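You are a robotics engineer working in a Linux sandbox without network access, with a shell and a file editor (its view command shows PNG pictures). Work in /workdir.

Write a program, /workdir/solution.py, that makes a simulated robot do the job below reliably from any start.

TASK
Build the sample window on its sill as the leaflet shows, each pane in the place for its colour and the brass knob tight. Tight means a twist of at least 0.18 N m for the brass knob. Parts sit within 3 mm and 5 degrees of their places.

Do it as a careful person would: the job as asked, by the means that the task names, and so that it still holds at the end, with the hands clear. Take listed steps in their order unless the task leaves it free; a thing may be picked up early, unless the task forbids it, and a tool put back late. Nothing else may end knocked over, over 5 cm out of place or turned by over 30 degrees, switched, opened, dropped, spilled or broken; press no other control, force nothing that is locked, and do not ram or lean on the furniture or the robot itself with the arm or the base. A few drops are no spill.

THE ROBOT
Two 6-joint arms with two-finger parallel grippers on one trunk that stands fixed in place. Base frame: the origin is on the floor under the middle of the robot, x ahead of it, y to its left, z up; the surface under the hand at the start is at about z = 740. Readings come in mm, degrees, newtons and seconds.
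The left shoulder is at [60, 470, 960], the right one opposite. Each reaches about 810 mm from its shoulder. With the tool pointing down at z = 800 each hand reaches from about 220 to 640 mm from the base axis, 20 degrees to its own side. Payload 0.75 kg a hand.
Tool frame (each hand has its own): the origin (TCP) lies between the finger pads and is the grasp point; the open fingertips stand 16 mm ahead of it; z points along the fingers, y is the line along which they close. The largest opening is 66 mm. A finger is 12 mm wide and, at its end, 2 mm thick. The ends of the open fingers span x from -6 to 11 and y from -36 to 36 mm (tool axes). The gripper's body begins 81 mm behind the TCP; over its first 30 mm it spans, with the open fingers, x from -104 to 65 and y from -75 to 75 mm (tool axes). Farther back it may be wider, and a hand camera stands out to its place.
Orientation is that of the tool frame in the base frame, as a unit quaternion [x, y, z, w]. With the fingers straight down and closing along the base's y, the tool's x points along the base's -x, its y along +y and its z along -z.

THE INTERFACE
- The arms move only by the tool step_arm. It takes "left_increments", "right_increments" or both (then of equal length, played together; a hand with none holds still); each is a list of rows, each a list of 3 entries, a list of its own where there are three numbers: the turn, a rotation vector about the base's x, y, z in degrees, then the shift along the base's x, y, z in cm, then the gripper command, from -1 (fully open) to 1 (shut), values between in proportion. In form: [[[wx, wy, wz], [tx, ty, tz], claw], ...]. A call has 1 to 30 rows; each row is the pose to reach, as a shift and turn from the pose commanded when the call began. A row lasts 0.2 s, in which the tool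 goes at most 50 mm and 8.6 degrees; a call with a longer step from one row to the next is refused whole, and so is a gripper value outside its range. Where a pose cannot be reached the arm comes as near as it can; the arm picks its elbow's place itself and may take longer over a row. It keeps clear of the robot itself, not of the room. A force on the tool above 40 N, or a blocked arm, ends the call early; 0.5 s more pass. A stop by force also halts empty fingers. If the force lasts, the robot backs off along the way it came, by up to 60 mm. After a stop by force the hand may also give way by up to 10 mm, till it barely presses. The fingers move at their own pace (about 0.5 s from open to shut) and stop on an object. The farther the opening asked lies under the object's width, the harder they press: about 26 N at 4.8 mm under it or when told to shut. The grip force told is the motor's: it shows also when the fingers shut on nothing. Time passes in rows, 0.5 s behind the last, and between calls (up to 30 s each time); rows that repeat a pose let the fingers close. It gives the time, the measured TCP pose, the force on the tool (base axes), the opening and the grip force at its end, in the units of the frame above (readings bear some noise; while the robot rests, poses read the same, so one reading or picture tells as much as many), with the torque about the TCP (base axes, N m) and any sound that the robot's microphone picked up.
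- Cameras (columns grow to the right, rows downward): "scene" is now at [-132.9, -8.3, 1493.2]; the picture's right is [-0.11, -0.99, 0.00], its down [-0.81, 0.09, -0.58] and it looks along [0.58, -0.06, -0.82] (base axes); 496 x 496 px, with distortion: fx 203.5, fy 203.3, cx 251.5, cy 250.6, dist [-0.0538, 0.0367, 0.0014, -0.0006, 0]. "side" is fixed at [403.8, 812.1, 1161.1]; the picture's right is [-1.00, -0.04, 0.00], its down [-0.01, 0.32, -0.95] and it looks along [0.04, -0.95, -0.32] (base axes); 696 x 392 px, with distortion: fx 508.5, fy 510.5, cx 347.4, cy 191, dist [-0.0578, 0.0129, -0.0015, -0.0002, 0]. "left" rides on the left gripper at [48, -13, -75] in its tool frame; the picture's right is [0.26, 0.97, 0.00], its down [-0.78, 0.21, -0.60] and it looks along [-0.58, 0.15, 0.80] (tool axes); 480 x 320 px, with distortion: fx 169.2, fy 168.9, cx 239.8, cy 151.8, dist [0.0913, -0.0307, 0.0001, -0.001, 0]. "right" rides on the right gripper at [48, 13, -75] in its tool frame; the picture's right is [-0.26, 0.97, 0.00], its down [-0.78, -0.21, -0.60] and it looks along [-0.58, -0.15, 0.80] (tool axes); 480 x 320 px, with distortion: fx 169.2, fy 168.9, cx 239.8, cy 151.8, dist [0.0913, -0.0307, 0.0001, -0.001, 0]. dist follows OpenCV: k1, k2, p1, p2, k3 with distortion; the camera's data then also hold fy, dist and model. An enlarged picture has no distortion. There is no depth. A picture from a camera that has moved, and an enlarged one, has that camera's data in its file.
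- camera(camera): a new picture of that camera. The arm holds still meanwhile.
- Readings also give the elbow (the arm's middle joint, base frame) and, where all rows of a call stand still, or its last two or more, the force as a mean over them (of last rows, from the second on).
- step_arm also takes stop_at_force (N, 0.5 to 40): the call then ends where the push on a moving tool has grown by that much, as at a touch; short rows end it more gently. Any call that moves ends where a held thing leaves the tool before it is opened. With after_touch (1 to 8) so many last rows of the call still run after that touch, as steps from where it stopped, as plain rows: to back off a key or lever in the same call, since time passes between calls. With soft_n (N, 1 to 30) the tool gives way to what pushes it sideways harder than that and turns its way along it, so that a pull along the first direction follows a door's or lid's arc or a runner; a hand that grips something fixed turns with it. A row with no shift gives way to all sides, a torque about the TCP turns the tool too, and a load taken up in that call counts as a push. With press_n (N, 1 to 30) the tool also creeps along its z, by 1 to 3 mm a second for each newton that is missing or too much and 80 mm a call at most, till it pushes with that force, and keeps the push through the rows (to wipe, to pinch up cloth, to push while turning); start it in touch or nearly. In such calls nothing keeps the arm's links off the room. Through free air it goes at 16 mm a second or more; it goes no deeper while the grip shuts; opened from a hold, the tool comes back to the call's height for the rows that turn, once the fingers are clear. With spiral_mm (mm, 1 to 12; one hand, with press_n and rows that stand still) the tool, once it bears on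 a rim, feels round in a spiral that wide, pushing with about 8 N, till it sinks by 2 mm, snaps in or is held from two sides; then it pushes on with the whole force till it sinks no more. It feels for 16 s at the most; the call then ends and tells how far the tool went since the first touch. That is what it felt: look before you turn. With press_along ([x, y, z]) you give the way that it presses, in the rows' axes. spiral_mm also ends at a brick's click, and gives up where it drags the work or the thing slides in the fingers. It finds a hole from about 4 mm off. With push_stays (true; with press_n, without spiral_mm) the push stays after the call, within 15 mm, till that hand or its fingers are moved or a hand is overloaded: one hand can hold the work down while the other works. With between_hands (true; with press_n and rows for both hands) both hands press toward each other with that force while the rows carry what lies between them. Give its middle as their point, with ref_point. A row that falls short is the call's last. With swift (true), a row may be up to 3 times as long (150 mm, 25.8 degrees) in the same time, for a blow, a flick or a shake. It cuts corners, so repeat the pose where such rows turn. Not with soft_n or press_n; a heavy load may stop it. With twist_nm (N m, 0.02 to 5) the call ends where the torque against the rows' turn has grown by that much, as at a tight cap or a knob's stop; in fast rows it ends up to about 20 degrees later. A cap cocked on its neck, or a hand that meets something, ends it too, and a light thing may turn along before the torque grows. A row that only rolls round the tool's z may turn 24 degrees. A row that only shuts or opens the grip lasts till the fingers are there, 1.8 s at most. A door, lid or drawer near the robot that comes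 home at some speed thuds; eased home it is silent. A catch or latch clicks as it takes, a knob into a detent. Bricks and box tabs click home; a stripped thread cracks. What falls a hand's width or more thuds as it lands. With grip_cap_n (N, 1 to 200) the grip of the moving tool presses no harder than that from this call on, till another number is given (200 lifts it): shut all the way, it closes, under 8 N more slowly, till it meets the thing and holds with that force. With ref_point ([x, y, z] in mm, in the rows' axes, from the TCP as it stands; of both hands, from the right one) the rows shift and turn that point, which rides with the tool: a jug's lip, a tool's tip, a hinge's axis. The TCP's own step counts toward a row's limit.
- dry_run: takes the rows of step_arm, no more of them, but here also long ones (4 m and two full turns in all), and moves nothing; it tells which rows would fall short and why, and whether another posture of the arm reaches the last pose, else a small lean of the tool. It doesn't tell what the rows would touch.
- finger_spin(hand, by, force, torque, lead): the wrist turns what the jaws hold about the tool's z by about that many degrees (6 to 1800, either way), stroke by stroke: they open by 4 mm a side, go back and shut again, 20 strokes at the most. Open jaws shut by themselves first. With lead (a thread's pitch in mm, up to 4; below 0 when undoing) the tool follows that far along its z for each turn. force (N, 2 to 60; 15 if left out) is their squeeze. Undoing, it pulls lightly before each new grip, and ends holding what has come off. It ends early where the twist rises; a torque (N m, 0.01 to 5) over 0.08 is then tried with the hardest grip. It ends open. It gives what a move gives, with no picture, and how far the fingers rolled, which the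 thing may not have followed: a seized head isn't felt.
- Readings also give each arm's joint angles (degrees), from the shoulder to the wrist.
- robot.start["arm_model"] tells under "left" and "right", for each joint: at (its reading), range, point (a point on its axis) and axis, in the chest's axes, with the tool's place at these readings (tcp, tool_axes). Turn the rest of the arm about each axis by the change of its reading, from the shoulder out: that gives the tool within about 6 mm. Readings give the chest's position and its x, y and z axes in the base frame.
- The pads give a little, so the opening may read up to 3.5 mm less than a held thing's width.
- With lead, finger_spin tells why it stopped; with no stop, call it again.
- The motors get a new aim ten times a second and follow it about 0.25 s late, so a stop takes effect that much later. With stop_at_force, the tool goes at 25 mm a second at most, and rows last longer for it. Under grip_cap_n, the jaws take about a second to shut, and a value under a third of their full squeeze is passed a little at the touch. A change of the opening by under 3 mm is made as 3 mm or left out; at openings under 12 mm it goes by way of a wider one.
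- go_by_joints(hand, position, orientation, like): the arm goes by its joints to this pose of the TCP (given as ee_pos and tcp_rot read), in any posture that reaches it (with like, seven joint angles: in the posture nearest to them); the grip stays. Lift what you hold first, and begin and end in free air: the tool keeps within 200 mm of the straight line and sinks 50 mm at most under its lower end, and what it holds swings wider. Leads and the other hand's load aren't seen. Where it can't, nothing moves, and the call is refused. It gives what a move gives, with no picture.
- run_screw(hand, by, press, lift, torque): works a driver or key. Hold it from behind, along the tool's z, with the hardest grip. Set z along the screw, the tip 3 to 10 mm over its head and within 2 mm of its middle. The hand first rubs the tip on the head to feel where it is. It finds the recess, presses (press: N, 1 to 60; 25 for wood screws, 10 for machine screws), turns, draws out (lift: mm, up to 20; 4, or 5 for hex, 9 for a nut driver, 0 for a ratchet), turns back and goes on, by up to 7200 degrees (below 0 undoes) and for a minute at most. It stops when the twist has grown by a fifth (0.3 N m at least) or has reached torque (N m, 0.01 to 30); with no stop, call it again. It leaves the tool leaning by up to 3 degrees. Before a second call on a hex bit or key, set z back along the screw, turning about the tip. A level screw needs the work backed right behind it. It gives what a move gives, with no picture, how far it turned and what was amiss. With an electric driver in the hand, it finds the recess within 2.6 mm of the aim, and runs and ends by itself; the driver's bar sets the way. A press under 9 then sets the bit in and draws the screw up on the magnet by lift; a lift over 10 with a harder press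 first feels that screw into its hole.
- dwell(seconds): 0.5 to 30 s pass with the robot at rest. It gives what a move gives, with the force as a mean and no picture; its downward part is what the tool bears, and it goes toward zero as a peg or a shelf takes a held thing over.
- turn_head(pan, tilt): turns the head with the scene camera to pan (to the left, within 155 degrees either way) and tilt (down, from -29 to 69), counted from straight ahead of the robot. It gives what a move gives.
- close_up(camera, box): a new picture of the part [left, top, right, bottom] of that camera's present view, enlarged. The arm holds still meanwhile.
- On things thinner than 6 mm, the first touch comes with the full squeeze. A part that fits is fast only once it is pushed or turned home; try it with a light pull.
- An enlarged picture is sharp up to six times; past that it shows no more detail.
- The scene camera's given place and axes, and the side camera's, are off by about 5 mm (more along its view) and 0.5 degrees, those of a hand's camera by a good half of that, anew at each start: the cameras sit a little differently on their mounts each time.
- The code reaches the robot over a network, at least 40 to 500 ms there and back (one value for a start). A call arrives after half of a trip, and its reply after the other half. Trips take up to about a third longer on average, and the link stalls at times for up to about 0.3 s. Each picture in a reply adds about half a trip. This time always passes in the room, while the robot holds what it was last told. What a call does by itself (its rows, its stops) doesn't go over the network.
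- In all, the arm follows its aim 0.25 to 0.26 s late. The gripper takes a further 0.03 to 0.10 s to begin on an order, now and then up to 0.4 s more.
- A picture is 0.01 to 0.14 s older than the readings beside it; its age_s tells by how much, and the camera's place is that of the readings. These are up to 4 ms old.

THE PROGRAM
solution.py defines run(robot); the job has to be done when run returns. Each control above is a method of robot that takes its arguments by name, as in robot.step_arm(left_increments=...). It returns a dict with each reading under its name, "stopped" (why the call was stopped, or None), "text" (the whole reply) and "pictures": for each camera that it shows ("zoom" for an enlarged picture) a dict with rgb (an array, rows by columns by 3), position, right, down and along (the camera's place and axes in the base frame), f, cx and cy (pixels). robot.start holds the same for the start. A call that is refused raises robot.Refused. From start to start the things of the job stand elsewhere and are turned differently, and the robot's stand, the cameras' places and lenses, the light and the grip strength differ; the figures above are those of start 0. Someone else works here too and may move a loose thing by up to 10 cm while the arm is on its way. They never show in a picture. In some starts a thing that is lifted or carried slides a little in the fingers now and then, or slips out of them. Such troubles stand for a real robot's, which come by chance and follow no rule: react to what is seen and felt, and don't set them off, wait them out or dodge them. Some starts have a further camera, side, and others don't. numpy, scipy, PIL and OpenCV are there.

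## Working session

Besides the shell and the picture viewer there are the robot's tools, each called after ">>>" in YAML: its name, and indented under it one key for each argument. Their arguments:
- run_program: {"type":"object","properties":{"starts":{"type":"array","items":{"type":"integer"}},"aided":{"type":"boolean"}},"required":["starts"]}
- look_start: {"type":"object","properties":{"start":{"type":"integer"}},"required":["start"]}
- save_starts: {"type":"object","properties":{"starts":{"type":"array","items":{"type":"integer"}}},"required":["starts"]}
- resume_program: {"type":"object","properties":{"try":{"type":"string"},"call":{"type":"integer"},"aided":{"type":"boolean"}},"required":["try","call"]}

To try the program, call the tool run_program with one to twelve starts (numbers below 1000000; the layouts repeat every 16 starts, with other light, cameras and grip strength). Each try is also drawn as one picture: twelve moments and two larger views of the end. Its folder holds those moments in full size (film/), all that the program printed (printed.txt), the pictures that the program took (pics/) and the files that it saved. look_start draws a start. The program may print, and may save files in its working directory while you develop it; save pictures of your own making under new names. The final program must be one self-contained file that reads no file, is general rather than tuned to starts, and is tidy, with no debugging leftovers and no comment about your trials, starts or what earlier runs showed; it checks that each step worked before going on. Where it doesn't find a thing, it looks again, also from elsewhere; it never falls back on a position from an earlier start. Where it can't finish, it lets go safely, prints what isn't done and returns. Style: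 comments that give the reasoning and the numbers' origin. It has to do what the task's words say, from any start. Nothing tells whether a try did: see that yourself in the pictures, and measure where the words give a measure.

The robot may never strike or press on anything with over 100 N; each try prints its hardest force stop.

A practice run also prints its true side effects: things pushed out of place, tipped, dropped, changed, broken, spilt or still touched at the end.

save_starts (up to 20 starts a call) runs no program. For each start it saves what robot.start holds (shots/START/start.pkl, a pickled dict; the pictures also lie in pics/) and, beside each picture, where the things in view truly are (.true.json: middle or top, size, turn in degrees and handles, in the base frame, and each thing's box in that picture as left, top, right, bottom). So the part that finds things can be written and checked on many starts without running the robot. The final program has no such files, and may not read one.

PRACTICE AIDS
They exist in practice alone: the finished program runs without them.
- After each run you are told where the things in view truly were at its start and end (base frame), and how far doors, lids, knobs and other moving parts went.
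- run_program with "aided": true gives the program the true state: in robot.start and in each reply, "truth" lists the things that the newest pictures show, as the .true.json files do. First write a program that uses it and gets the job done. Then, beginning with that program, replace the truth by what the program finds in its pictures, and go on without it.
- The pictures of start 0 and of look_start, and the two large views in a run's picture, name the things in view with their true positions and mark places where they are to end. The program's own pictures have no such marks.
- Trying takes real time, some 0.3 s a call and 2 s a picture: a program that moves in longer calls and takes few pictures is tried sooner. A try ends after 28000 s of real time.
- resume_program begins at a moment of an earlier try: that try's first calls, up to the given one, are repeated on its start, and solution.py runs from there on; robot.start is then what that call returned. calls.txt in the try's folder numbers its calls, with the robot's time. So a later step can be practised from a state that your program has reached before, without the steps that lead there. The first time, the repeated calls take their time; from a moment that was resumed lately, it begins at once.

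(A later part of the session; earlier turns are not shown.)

View /tmp/scene.png

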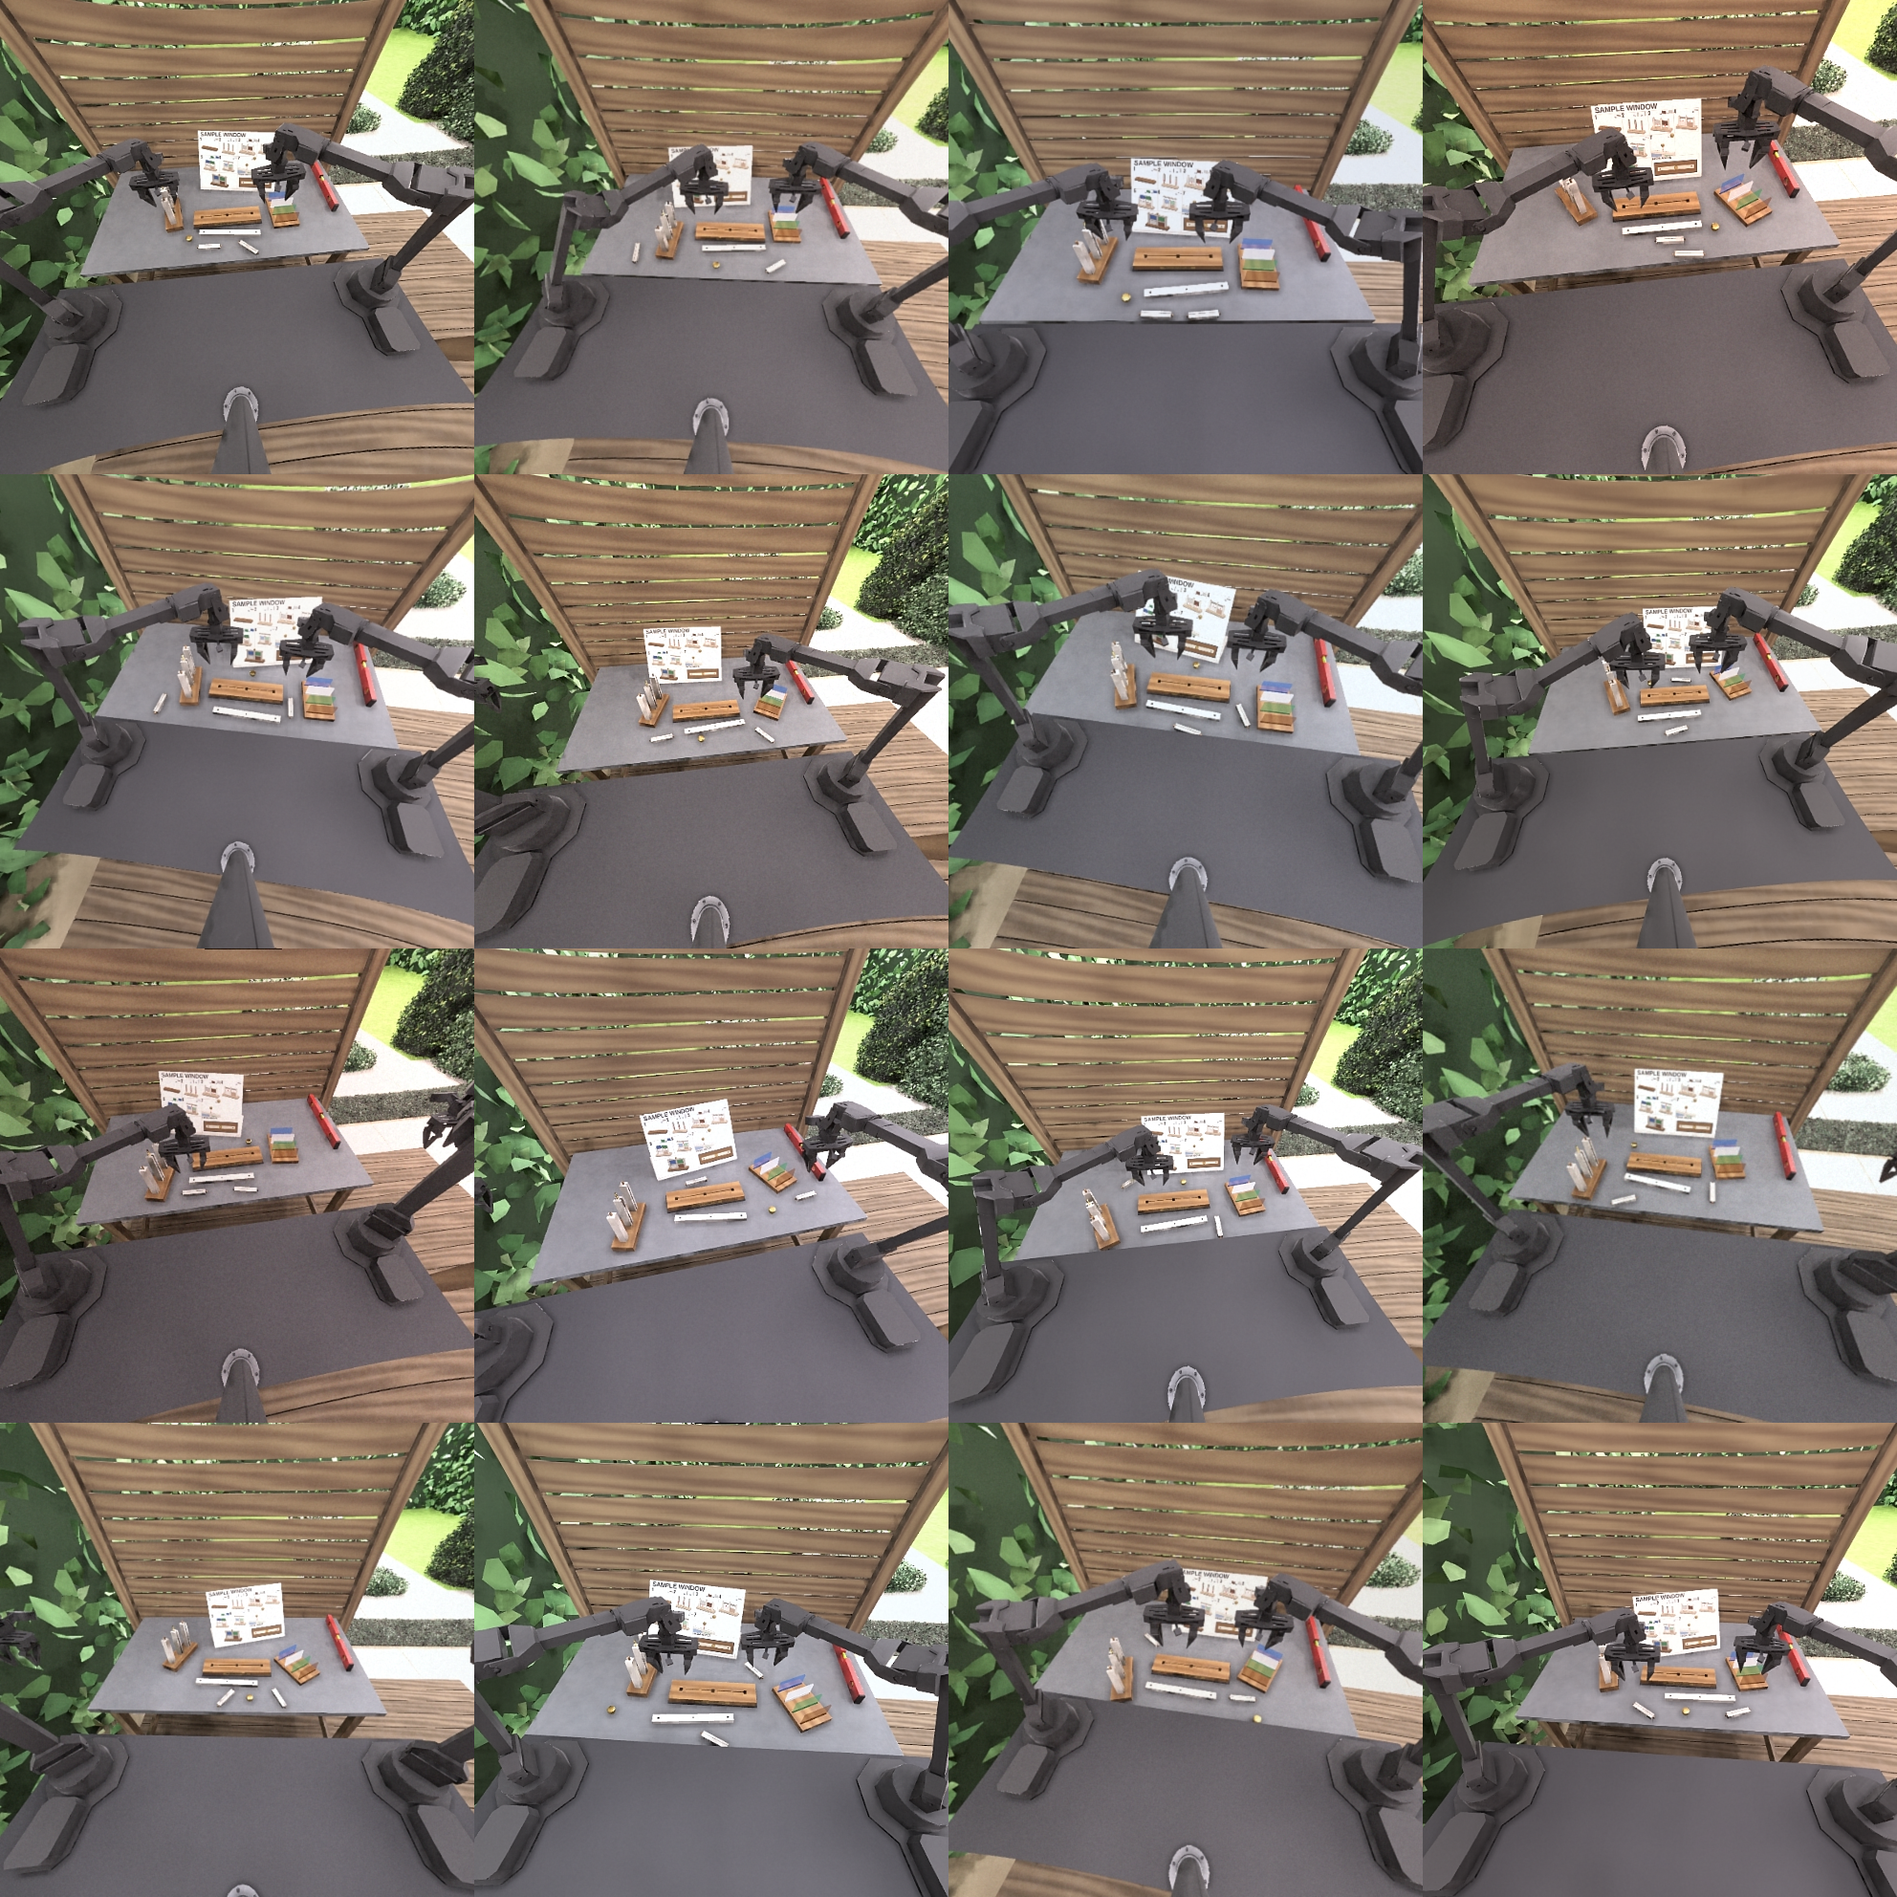

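View /tmp/side.png

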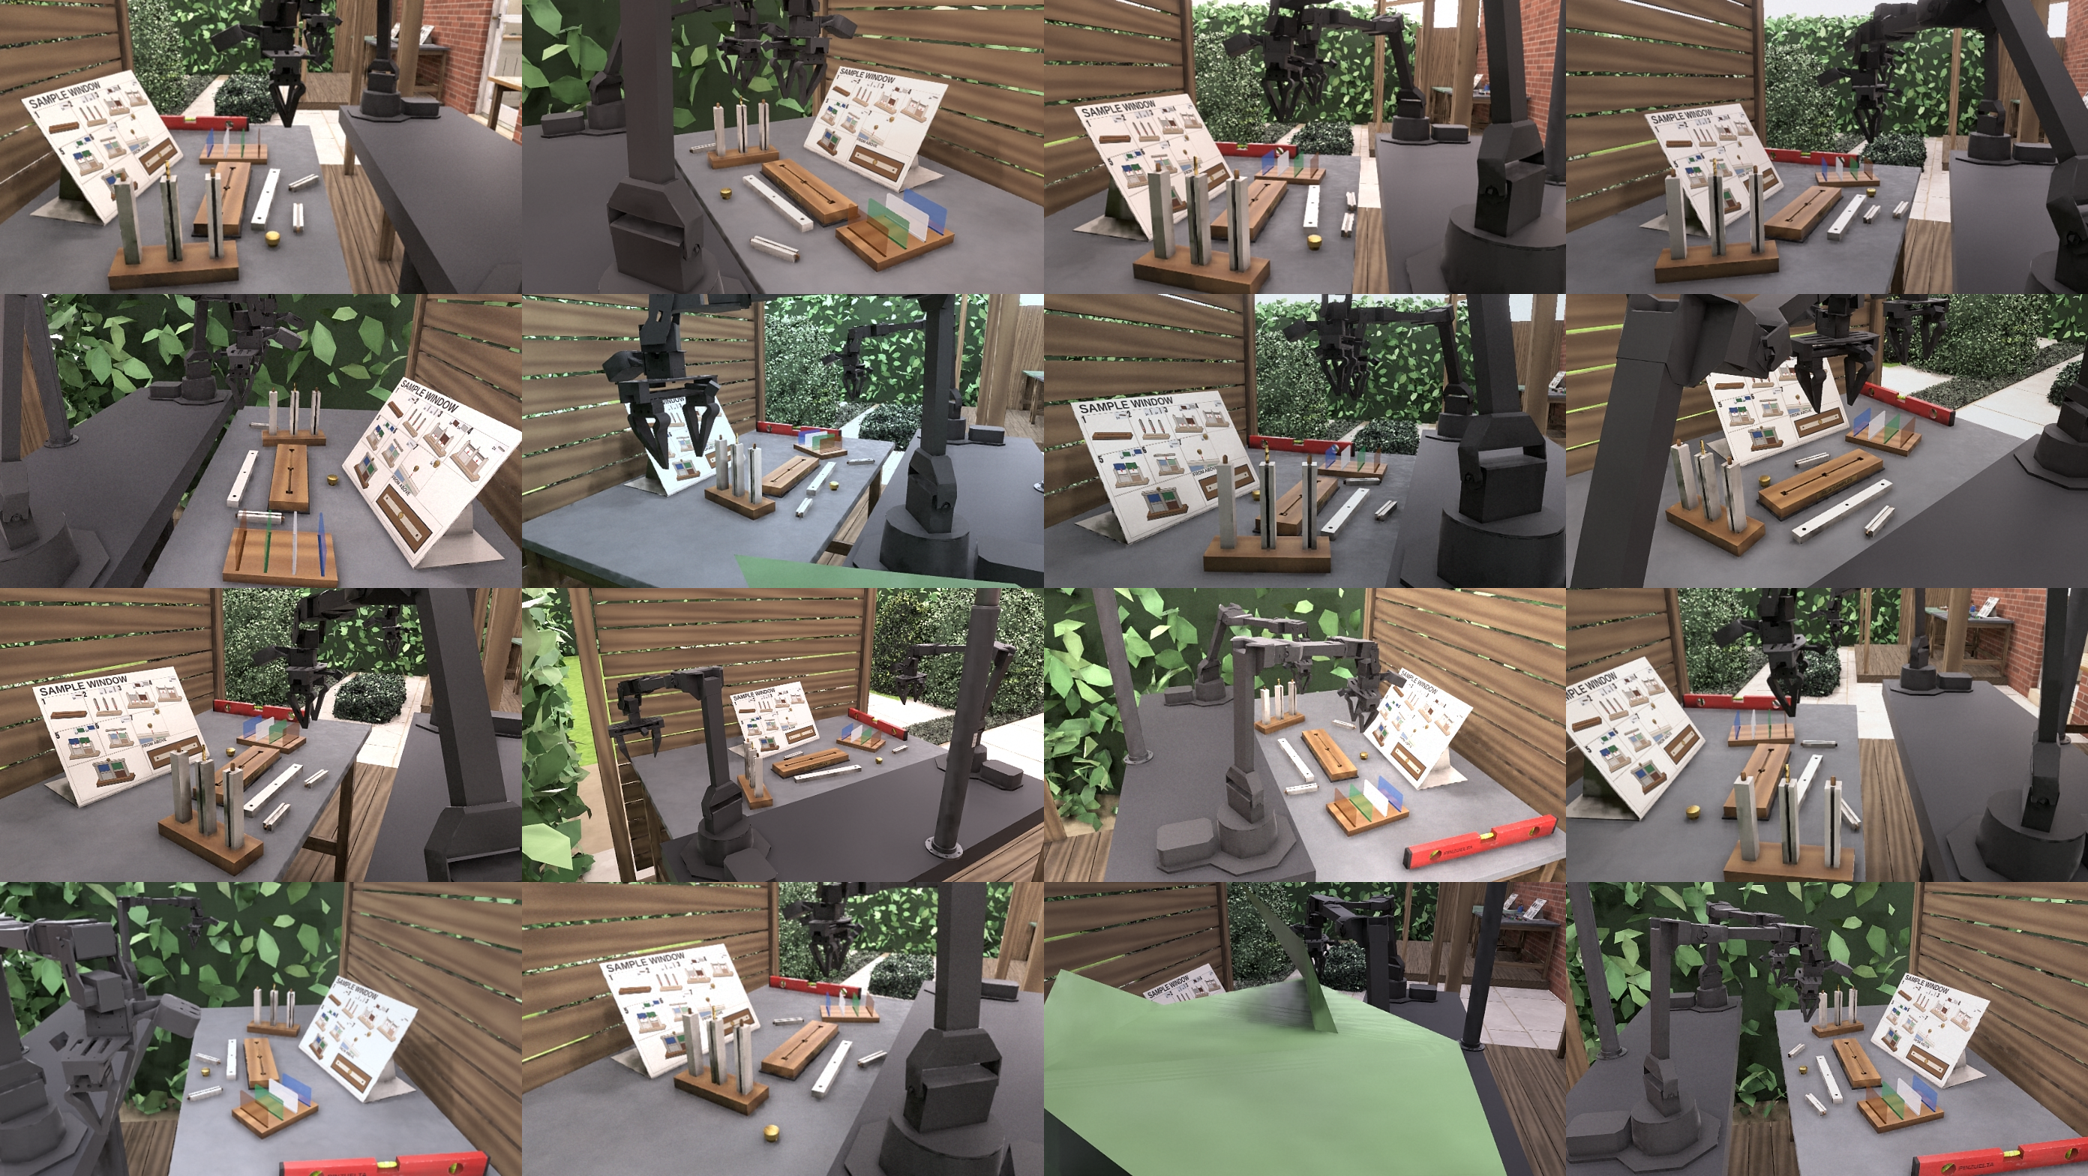

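```bash
cd /workdir; mkdir -p dev; cat > solution.py <<'EOF'
import numpy as np, time
from PIL import Image
def proj(c,P):
    d=np.array(P,float)-c['position']
    return c['cx']+c['f']*(d@c['right'])/(d@c['along']), c['cy']+c['f']*(d@c['down'])/(d@c['along'])
def run(robot):
    s=robot.start
    print([k for k in dir(robot) if not k.startswith('_')])
    rows={}
    for h,sg in (('left',1),('right',-1)):
        p=np.array(s[h+'_ee_pos']); t=np.array([330,sg*620,1060.])
        rows[h+'_increments']=[[[0,0,0],list((t-p)*(i+1)/16/10),-1] for i in range(16)]
    r=robot.step_arm(**rows)
    print(r['text'], r.keys(), r['pictures'].keys())
    r=robot.turn_head(pan=0,tilt=45)
    print(r['text'], r.keys(), r['pictures'].keys())
    r=robot.camera(camera='scene')
    print(r['text'], r.keys())
    c=r['pictures']['scene']
    for t in r['truth']:
        print(t)
    T={t['name']:t for t in r['truth']}
    for n,w in (('leaflet',60),('window sill',45),('window mullion',42),('pane block',42),('head rail',42)):
        P=T[n]['centre'] if n in T else (760,0,873)
        u,v=proj(c,P)
        z=robot.close_up(camera='scene',box=[int(u-w),int(v-w),int(u+w),int(v+w)])
        print(z['text'],{a:(b if a!='rgb' else b.shape) for a,b in z['pictures']['zoom'].items()})
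EOF
```

```text
(no output)
```

>>> run_program:
  starts: [0,1]
  aided: true

```text
start 0: the program ran to its end; ended at 6 s after 8 calls; force stops 0; side effects: none; picture: runs/002_start0/film.png
truly, at the start (base frame, mm): window stile middle [646.0, 276.0, 837.0], turned -80.0 degrees; window mullion middle [577.0, 264.0, 845.0], turned -80.0 degrees; window stile middle [508.0, 252.0, 837.0], turned 100.0 degrees; frosted pane middle [563.0, -293.0, 781.0], turned -88.0 degrees; bronze pane middle [463.0, -296.0, 781.0], turned -88.0 degrees; tinted pane middle [613.0, -291.0, 781.0], turned -88.0 degrees; solar pane middle [513.0, -294.0, 781.0], turned -88.0 degrees; glazing bar middle [359.0, 83.0, 748.0], turned -92.0 degrees; glazing bar middle [336.0, -92.0, 748.0], turned -134.0 degrees; head rail middle [427.0, -16.0, 749.0], turned -96.0 degrees; brass knob middle [412.0, 176.0, 752.0], turned 57.0 degrees; post block middle [577.0, 264.0, 754.0], turned -80.0 degrees; window sill middle [525.0, -10.0, 755.0], turned -90.0 degrees; pane block middle [538.0, -294.0, 750.0], turned -88.0 degrees
truly, at the end (base frame, mm): window stile middle [646.0, 276.0, 837.0], turned -80.0 degrees; window mullion middle [577.0, 264.0, 845.0], turned -80.0 degrees; window stile middle [508.0, 252.0, 837.0], turned 100.0 degrees; frosted pane middle [563.0, -293.0, 781.0], turned -88.0 degrees; bronze pane middle [463.0, -296.0, 781.0], turned -88.0 degrees; tinted pane middle [613.0, -291.0, 781.0], turned -88.0 degrees; solar pane middle [513.0, -294.0, 781.0], turned -88.0 degrees; glazing bar middle [359.0, 83.0, 748.0], turned -92.0 degrees; glazing bar middle [336.0, -92.0, 748.0], turned -134.0 degrees; head rail middle [427.0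, -16.0, 749.0], turned -96.0 degrees; brass knob middle [412.0, 176.0, 752.0], turned 57.0 degrees
, 'yaw': -88.0, 'tilt': 0, 'foot_top_z': [745.0, 817.0]}
{'name': 'tinted pane', 'centre': [613.0, -291.0, 781.0], 'size': [111.0, 5.0, 72.0], 'yaw': -88.0, 'tilt': 0, 'foot_top_z': [745.0, 817.0]}
{'name': 'solar pane', 'centre': [513.0, -294.0, 781.0], 'size': [111.0, 5.0, 72.0], 'yaw': -88.0, 'tilt': 0, 'foot_top_z': [745.0, 817.0]}
{'name': 'glazing bar', 'centre': [359.0, 83.0, 748.0], 'size': [111.0, 20.0, 16.0], 'yaw': -92.0, 'tilt': 0, 'foot_top_z': [740.0, 756.0]}
{'name': 'glazing bar', 'centre': [336.0, -92.0, 748.0], 'size': [111.0, 20.0, 16.0], 'yaw': -134.0, 'tilt': 0, 'foot_top_z': [740.0, 756.0]}
{'name': 'head rail', 'centre': [427.0, -16.0, 749.0], 'size': [290.0, 28.0, 18.0], 'yaw': -96.0, 'tilt': 0, 'foot_top_z': [740.0, 758.0]}
{'name': 'brass knob', 'centre': [412.0, 176.0, 752.0], 'size': [28.0, 28.0, 24.0], 'yaw': 57.0, 'tilt': 0, 'foot_top_z': [740.0, 763.0]}
4.07 times; it has an f, cx and cy of its own {'position': array([-123.1,    0. , 1506.6]), 'right': array([ 6.e-04, -1.e+00,  0.e+00]), 'down': array([-7.065e-01, -4.000e-04, -7.077e-01]), 'along': array([ 7.077e-01,  4.000e-04, -7.065e-01]), 'f': 829.2, 'cx': 249.7, 'cy': 387.9, 'age_s': 0.019, 'rgb': (496, 496, 3)}
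5.45 times; it has an f, cx and cy of its own {'position': array([-123.1,    0. , 1506.6]), 'right': array([ 6.e-04, -1.e+00,  0.e+00]), 'down': array([-7.065e-01, -4.000e-04, -7.077e-01]), 'along': array([ 7.077e-01,  4.000e-04, -7.065e-01]), 'f': 1108.4, 'cx': 250.6, 'cy': 433.6, 'age_s': 0.032, 'rgb': (496, 496, 3)}
5.82 times; it has an f, cx and cy of its own {'position': array([-123.1,    0. , 1506.6]), 'right': array([ 6.e-04, -1.e+00,  0.e+00]), 'down': array([-7.065e-01, -4.000e-04, -7.077e-01]), 'along': array([ 7.077e-01,  4.000e-04, -7.065e-01]), 'f': 1183.8, 'cx': 580.2, 'cy': 287.6, 'age_s': 0.045, 'rgb': (496, 496, 3)}
5.84 times; it has an f, cx and cy of its own {'position': array([-123.1,    0. , 1506.6]), 'right': array([ 6.e-04, -1.e+00,  0.e+00]), 'down': array([-7.065e-01, -4.000e-04, -7.077e-01]), 'along': array([ 7.077e-01,  4.000e-04, -7.065e-01]), 'f': 1188.4, 'cx': 250.8, 'cy': 446.5, 'age_s': 0.047, 'rgb': (496, 496, 3)}
5.86 times; it has an f, cx and cy of its own {'position': array([-123.1,    0. , 1506.6]), 'right': array([ 6.e-04, -1.e+00,  0.e+00]), 'down': array([-7.065e-01, -4.000e-04, -7.077e-01]), 'along': array([ 7.077e-01,  4.000e-04, -7.065e-01]), 'f': 1191.9, 'cx': 227.0, 'cy': 56.7, 'age_s': 0.026, 'rgb': (496, 496, 3)}

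start 1: the program ran to its end; ended at 7 s after 8 calls; force stops 0; side effects: none; picture: runs/002_start1/film.png
truly, at the start (base frame, mm): window stile middle [489.0, 216.0, 837.0], turned -96.0 degrees; window mullion middle [419.0, 223.0, 845.0], turned -96.0 degrees; window stile middle [350.0, 230.0, 837.0], turned 84.0 degrees; frosted pane middle [554.0, -334.0, 781.0], turned -90.0 degrees; bronze pane middle [454.0, -334.0, 781.0], turned -90.0 degrees; tinted pane middle [604.0, -333.0, 781.0], turned -90.0 degrees; solar pane middle [504.0, -334.0, 781.0], turned -90.0 degrees; glazing bar middle [340.0, 367.0, 748.0], turned -174.0 degrees; glazing bar middle [294.0, -259.0, 748.0], turned 122.0 degrees; head rail middle [381.0, -78.0, 749.0], turned -86.0 degrees; brass knob middle [287.0, 2.0, 752.0], turned 103.0 degrees; window sill middle [475.0, -60.0, 755.0], turned -90.0 degrees; post block middle [419.0, 223.0, 754.0], turned -96.0 degrees; pane block middle [529.0, -334.0, 750.0], turned -90.0 degrees; leaflet middle [763.0, 43.0, 873.0], turned -84.0 degrees
truly, at the end (base frame, mm): window stile middle [489.0, 216.0, 837.0], turned -96.0 degrees; window mullion middle [419.0, 223.0, 845.0], turned -96.0 degrees; window stile middle [350.0, 230.0, 837.0], turned 84.0 degrees; frosted pane middle [554.0, -334.0, 781.0], turned -90.0 degrees; bronze pane middle [454.0, -334.0, 781.0], turned -90.0 degrees; tinted pane middle [604.0, -333.0, 781.0], turned -90.0 degrees; solar pane middle [504.0, -334.0, 781.0], turned -90.0 degrees; glazing bar middle [340.0, 367.0, 748.0], turned -174.0 degrees; glazing bar middle [294.0, -259.0, 748.0], turned 122.0 degrees; head rail middle [381.0, -78.0, 749.0], turned -86.0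 degrees; brass knob middle [287.0, 2.0, 752.0], turned 103.0 degrees
1.0, 5.0, 72.0], 'yaw': -90.0, 'tilt': 0, 'foot_top_z': [745.0, 817.0]}
{'name': 'tinted pane', 'centre': [604.0, -333.0, 781.0], 'size': [111.0, 5.0, 72.0], 'yaw': -90.0, 'tilt': 0, 'foot_top_z': [745.0, 817.0]}
{'name': 'solar pane', 'centre': [504.0, -334.0, 781.0], 'size': [111.0, 5.0, 72.0], 'yaw': -90.0, 'tilt': 0, 'foot_top_z': [745.0, 817.0]}
{'name': 'glazing bar', 'centre': [340.0, 367.0, 748.0], 'size': [111.0, 20.0, 16.0], 'yaw': -174.0, 'tilt': 0, 'foot_top_z': [740.0, 756.0]}
{'name': 'glazing bar', 'centre': [294.0, -259.0, 748.0], 'size': [111.0, 20.0, 16.0], 'yaw': 122.0, 'tilt': 0, 'foot_top_z': [740.0, 756.0]}
{'name': 'head rail', 'centre': [381.0, -78.0, 749.0], 'size': [290.0, 28.0, 18.0], 'yaw': -86.0, 'tilt': 0, 'foot_top_z': [740.0, 758.0]}
{'name': 'brass knob', 'centre': [287.0, 2.0, 752.0], 'size': [28.0, 28.0, 24.0], 'yaw': 103.0, 'tilt': 0, 'foot_top_z': [740.0, 763.0]}
4.07 times; it has an f, cx and cy of its own {'position': array([-1.2330e+02,  2.0000e-01,  1.5063e+03]), 'right': array([ 0.0017, -1.    ,  0.    ]), 'down': array([-0.7088, -0.0012, -0.7054]), 'along': array([ 0.7054,  0.0012, -0.7088]), 'f': 832.8, 'cx': 249.7, 'cy': 392.0, 'age_s': 0.045, 'rgb': (496, 496, 3)}
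5.45 times; it has an f, cx and cy of its own {'position': array([-1.2330e+02,  2.0000e-01,  1.5063e+03]), 'right': array([ 0.0017, -1.    ,  0.    ]), 'down': array([-0.7088, -0.0012, -0.7054]), 'along': array([ 0.7054,  0.0012, -0.7088]), 'f': 1113.9, 'cx': 250.6, 'cy': 439.1, 'age_s': 0.043, 'rgb': (496, 496, 3)}
5.83 times; it has an f, cx and cy of its own {'position': array([-1.2330e+02,  2.0000e-01,  1.5063e+03]), 'right': array([ 0.0017, -1.    ,  0.    ]), 'down': array([-0.7088, -0.0012, -0.7054]), 'along': array([ 0.7054,  0.0012, -0.7088]), 'f': 1192.1, 'cx': 563.1, 'cy': 133.7, 'age_s': 0.038, 'rgb': (496, 496, 3)}
5.83 times; it has an f, cx and cy of its own {'position': array([-1.2330e+02,  2.0000e-01,  1.5063e+03]), 'right': array([ 0.0017, -1.    ,  0.    ]), 'down': array([-0.7088, -0.0012, -0.7054]), 'along': array([ 0.7054,  0.0012, -0.7088]), 'f': 1193.2, 'cx': 250.8, 'cy': 452.4, 'age_s': 0.047, 'rgb': (496, 496, 3)}
5.83 times; it has an f, cx and cy of its own {'position': array([-1.2330e+02,  2.0000e-01,  1.5063e+03]), 'right': array([ 0.0017, -1.    ,  0.    ]), 'down': array([-0.7088, -0.0012, -0.7054]), 'along': array([ 0.7054,  0.0012, -0.7088]), 'f': 1193.2, 'cx': 144.4, 'cy': 9.6, 'age_s': 0.046, 'rgb': (496, 496, 3)}
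```

```bash
cd /workdir; ls -R runs/002_start0; cat runs/002_start0/calls.txt; head -c 3500 runs/002_start0/printed.txt
```

```text
runs/002_start0:
calls.txt
film
film.png
pics
printed.txt
solution.py

runs/002_start0/film:
00_0s.png
01_0s.png
02_5s.png
03_5s.png
04_5s.png
05_5s.png
06_5s.png
07_5s.png
08_5s.png
09_5s.png
10_6s.png
11_6s.png

runs/002_start0/pics:
000_left.json
000_left.png
000_right.json
000_right.png
000_scene.json
000_scene.png
000_side.json
000_side.png
004_scene.json
004_scene.png
005_zoom.json
005_zoom.png
006_zoom.json
006_zoom.png
007_zoom.json
007_zoom.png
008_zoom.json
008_zoom.png
009_zoom.json
009_zoom.png
1 3.8 s step_arm
2 5.0 s turn_head
3 5.1 s camera
4 5.3 s close_up
5 5.5 s close_up
6 5.7 s close_up
7 5.8 s close_up
8 6.0 s close_up
['Refused', 'start']
clock: 3.8
left_ee_pos: [328.5, 618.3, 1065.1]
left_tcp_rot: [0.001, 1.0, -0.003, -0.003]
left_contact_force: [-10.2, -6.2, -8.8]
left_moment: [0.19, -0.24, -0.01]
left_grip_width: 66.1
left_gripper_force: 0.0
left_joint angles: [-29.0, -9.7, 0.0, 99.9, 0.1, 90.3, -29.1]
left_elbow: [67.1, 474.0, 1266.0]
right_ee_pos: [326.0, -619.1, 1062.6]
right_tcp_rot: [-0.001, 1.0, 0.007, -0.006]
right_contact_force: [-10.7, 6.3, -6.6]
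right_moment: [0.17, 0.24, -0.05]
right_grip_width: 66.1
right_gripper_force: 0.0
right_joint angles: [-29.5, -9.7, 0.0, 100.3, 0.3, 90.3, -29.6]
right_elbow: [67.1, -474.2, 1265.9]
left joints allow a turn about the tool's z of: [140.0, -200.0]
right joints allow a turn about the tool's z of: [200.0, -140.0]
chest position: [0.1, 0.2, 960.1]
chest axes: [[1.0, 0.0, 0.0], [0.0, 1.0, 0.0], [0.0, 0.0, 1.0]]
head pan, tilt: [-6.4, 54.6] dict_keys(['stopped', 'text', 'clock', 'left_ee_pos', 'left_tcp_rot', 'left_contact_force', 'left_moment', 'left_grip_width', 'left_gripper_force', 'left_joint angles', 'left_elbow', 'right_ee_pos', 'right_tcp_rot', 'right_contact_force', 'right_moment', 'right_grip_width', 'right_gripper_force', 'right_joint angles', 'right_elbow', "left joints allow a turn about the tool's z of", "right joints allow a turn about the tool's z of", 'chest position', 'chest axes', 'head pan, tilt', 'truth', 'pictures']) dict_keys([])
clock: 5.0
left_ee_pos: [328.7, 619.0, 1065.4]
left_tcp_rot: [0.001, 1.0, -0.003, -0.003]
left_contact_force: [-8.7, -6.3, -6.0]
left_moment: [0.13, -0.09, 0.04]
left_grip_width: 66.1
left_gripper_force: 0.0
left_joint angles: [-29.1, -9.6, 0.0, 99.7, 0.1, 90.3, -29.2]
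left_elbow: [67.8, 474.0, 1265.9]
right_ee_pos: [326.5, -620.1, 1063.0]
right_tcp_rot: [0.0, 1.0, 0.006, -0.005]
right_contact_force: [-9.9, 6.5, -7.0]
right_moment: [0.06, 0.2, -0.03]
right_grip_width: 66.1
right_gripper_force: 0.0
right_joint angles: [-29.6, -9.6, 0.0, 100.1, 0.3, 90.3, -29.7]
right_elbow: [67.9, -473.9, 1266.0]
chest position: [0.1, 0.2, 960.1]
chest axes: [[1.0, 0.0, 0.0], [0.0, 1.0, 0.0], [0.0, 0.0, 1.0]]
head pan, tilt: [0.0, 45.0] dict_keys(['stopped', 'text', 'clock', 'left_ee_pos', 'left_tcp_rot', 'left_contact_force', 'left_moment', 'left_grip_width', 'left_gripper_force', 'left_joint angles', 'left_elbow', 'right_ee_pos', 'right_tcp_rot', 'right_contact_force', 'right_moment', 'right_grip_width', 'right_gripper_force', 'right_joint angles', 'right_elbow', 'chest position', 'chest axes', 'head pan, tilt', 'truth', 'pictures']) dict_keys([])
taken dict_keys(['stopped', 'text', 'taken', 'truth', 'pictures'])
{'name': 'window stile', 'centre': [646.0, 276.0, 837.0], 'size': [26.0, 24.0, 183.0], 'yaw': -80.0, 'tilt': 0, 'foot_top_z': [746.0, 929.0]}
{'name': 'window mullion', 'centre': [577.0, 264.0, 845.0], 'size': [26.0, 24.0, 199.0], 'yaw': -80.0, 'tilt': 0, 'foot_top_z': [746.0, 945.0]}
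{'name': 'window stile', 'centre': [508.0, 252.0, 837.0], 'size': [26.0, 24.0, 183.0], 'yaw': 100.0, 'tilt': 0, 'foot_top_z': [746.0, 929.0]}
{'name': 'frosted pane', 'centre': [563.0, -293.0, 781.0], 'size': [111.0, 5.0, 72.0], 'yaw': -88.0, 'tilt': 0, 'foot_top_z': [745.0, 817.0]}
{'name': 'bronze pane', 'centre': [463.0, -296.0, 781.0], 'size': [111.0, 5.0, 72.0], 'yaw': -88.0, 'tilt': 0, 'foot_top_z': [745.0, 817.0]}
{'name': 'tinted pane', 'centre': [613.0, -291.0, 781.0], 'size': [111.0, 5.0, 72.0], 'yaw': -88.0, 'tilt': 0, 'foot_top_z': [745.0, 817.0]}
{'name': 'solar pane',
```

View /workdir/runs/002_start0/film.png

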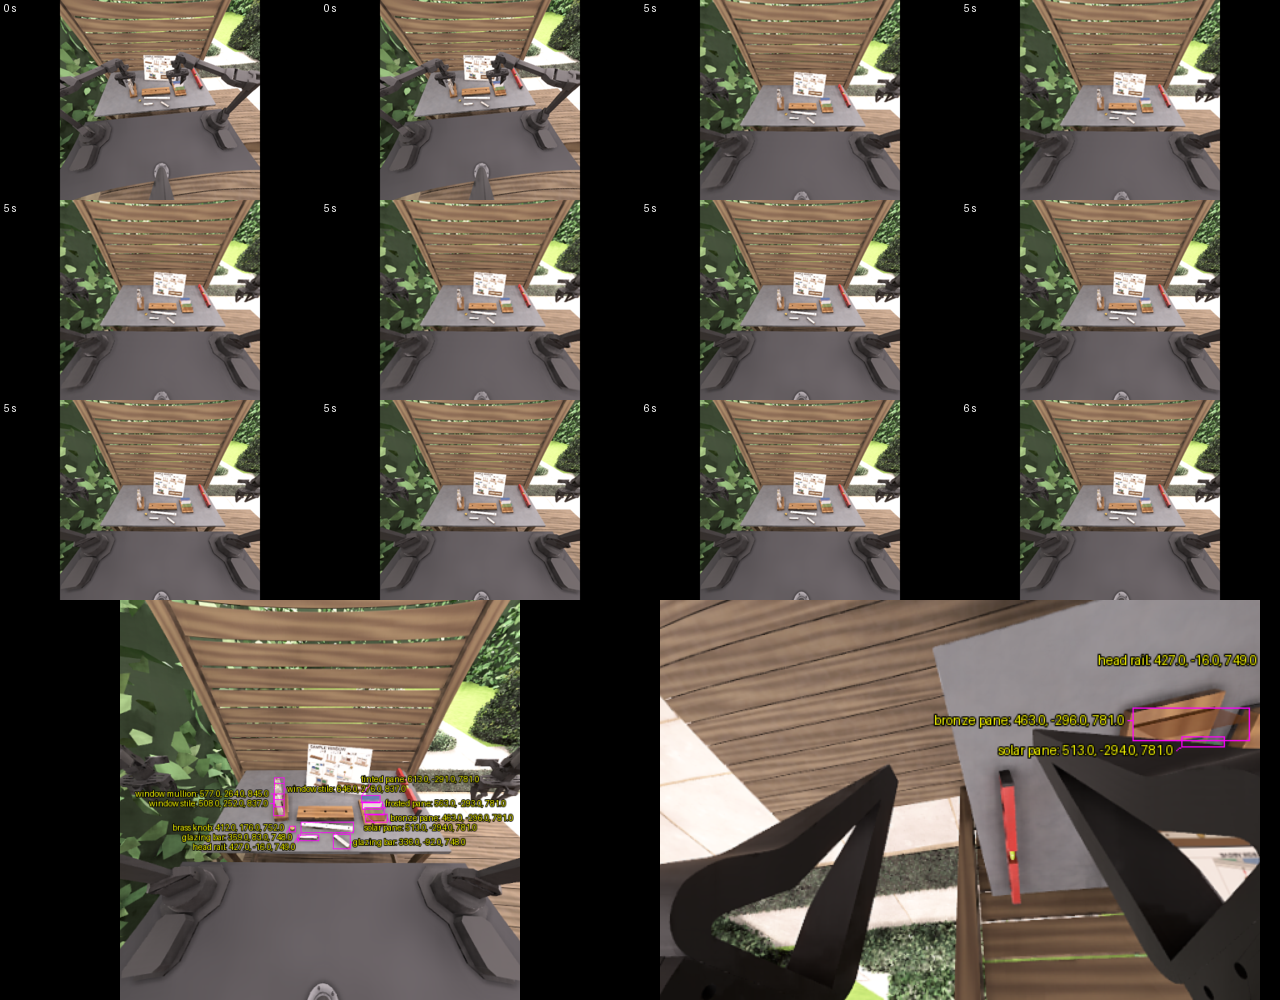

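```bash
cd /workdir; cat > dev/mont.py <<'EOF'
import sys
from PIL import Image, ImageDraw
def mont(files,out,cols=3,scale=1.0):
    ims=[Image.open(f).convert('RGB') for f in files]
    ims=[i.resize((int(i.width*scale),int(i.height*scale)),Image.LANCZOS) for i in ims]
    w=max(i.width for i in ims);h=max(i.height for i in ims)
    W=Image.new('RGB',(w*min(cols,len(ims)),h*((len(ims)+cols-1)//cols)))
    for k,i in enumerate(ims):
        ImageDraw.Draw(i).text((3,3),files[k].split('/')[-1],fill=(255,0,255))
        W.paste(i,((k%cols)*w,(k//cols)*h))
    W.save(out)
if __name__=='__main__':
    mont(sys.argv[4:],sys.argv[1],int(sys.argv[2]),float(sys.argv[3]))
EOF
python3 dev/mont.py /tmp/a.png 2 2 runs/002_start0/pics/005_zoom.png runs/002_start1/pics/005_zoom.png; python3 dev/mont.py /tmp/b.png 2 1.5 runs/002_start0/pics/00[6-9]_zoom.png
```

```text
(no output)
```

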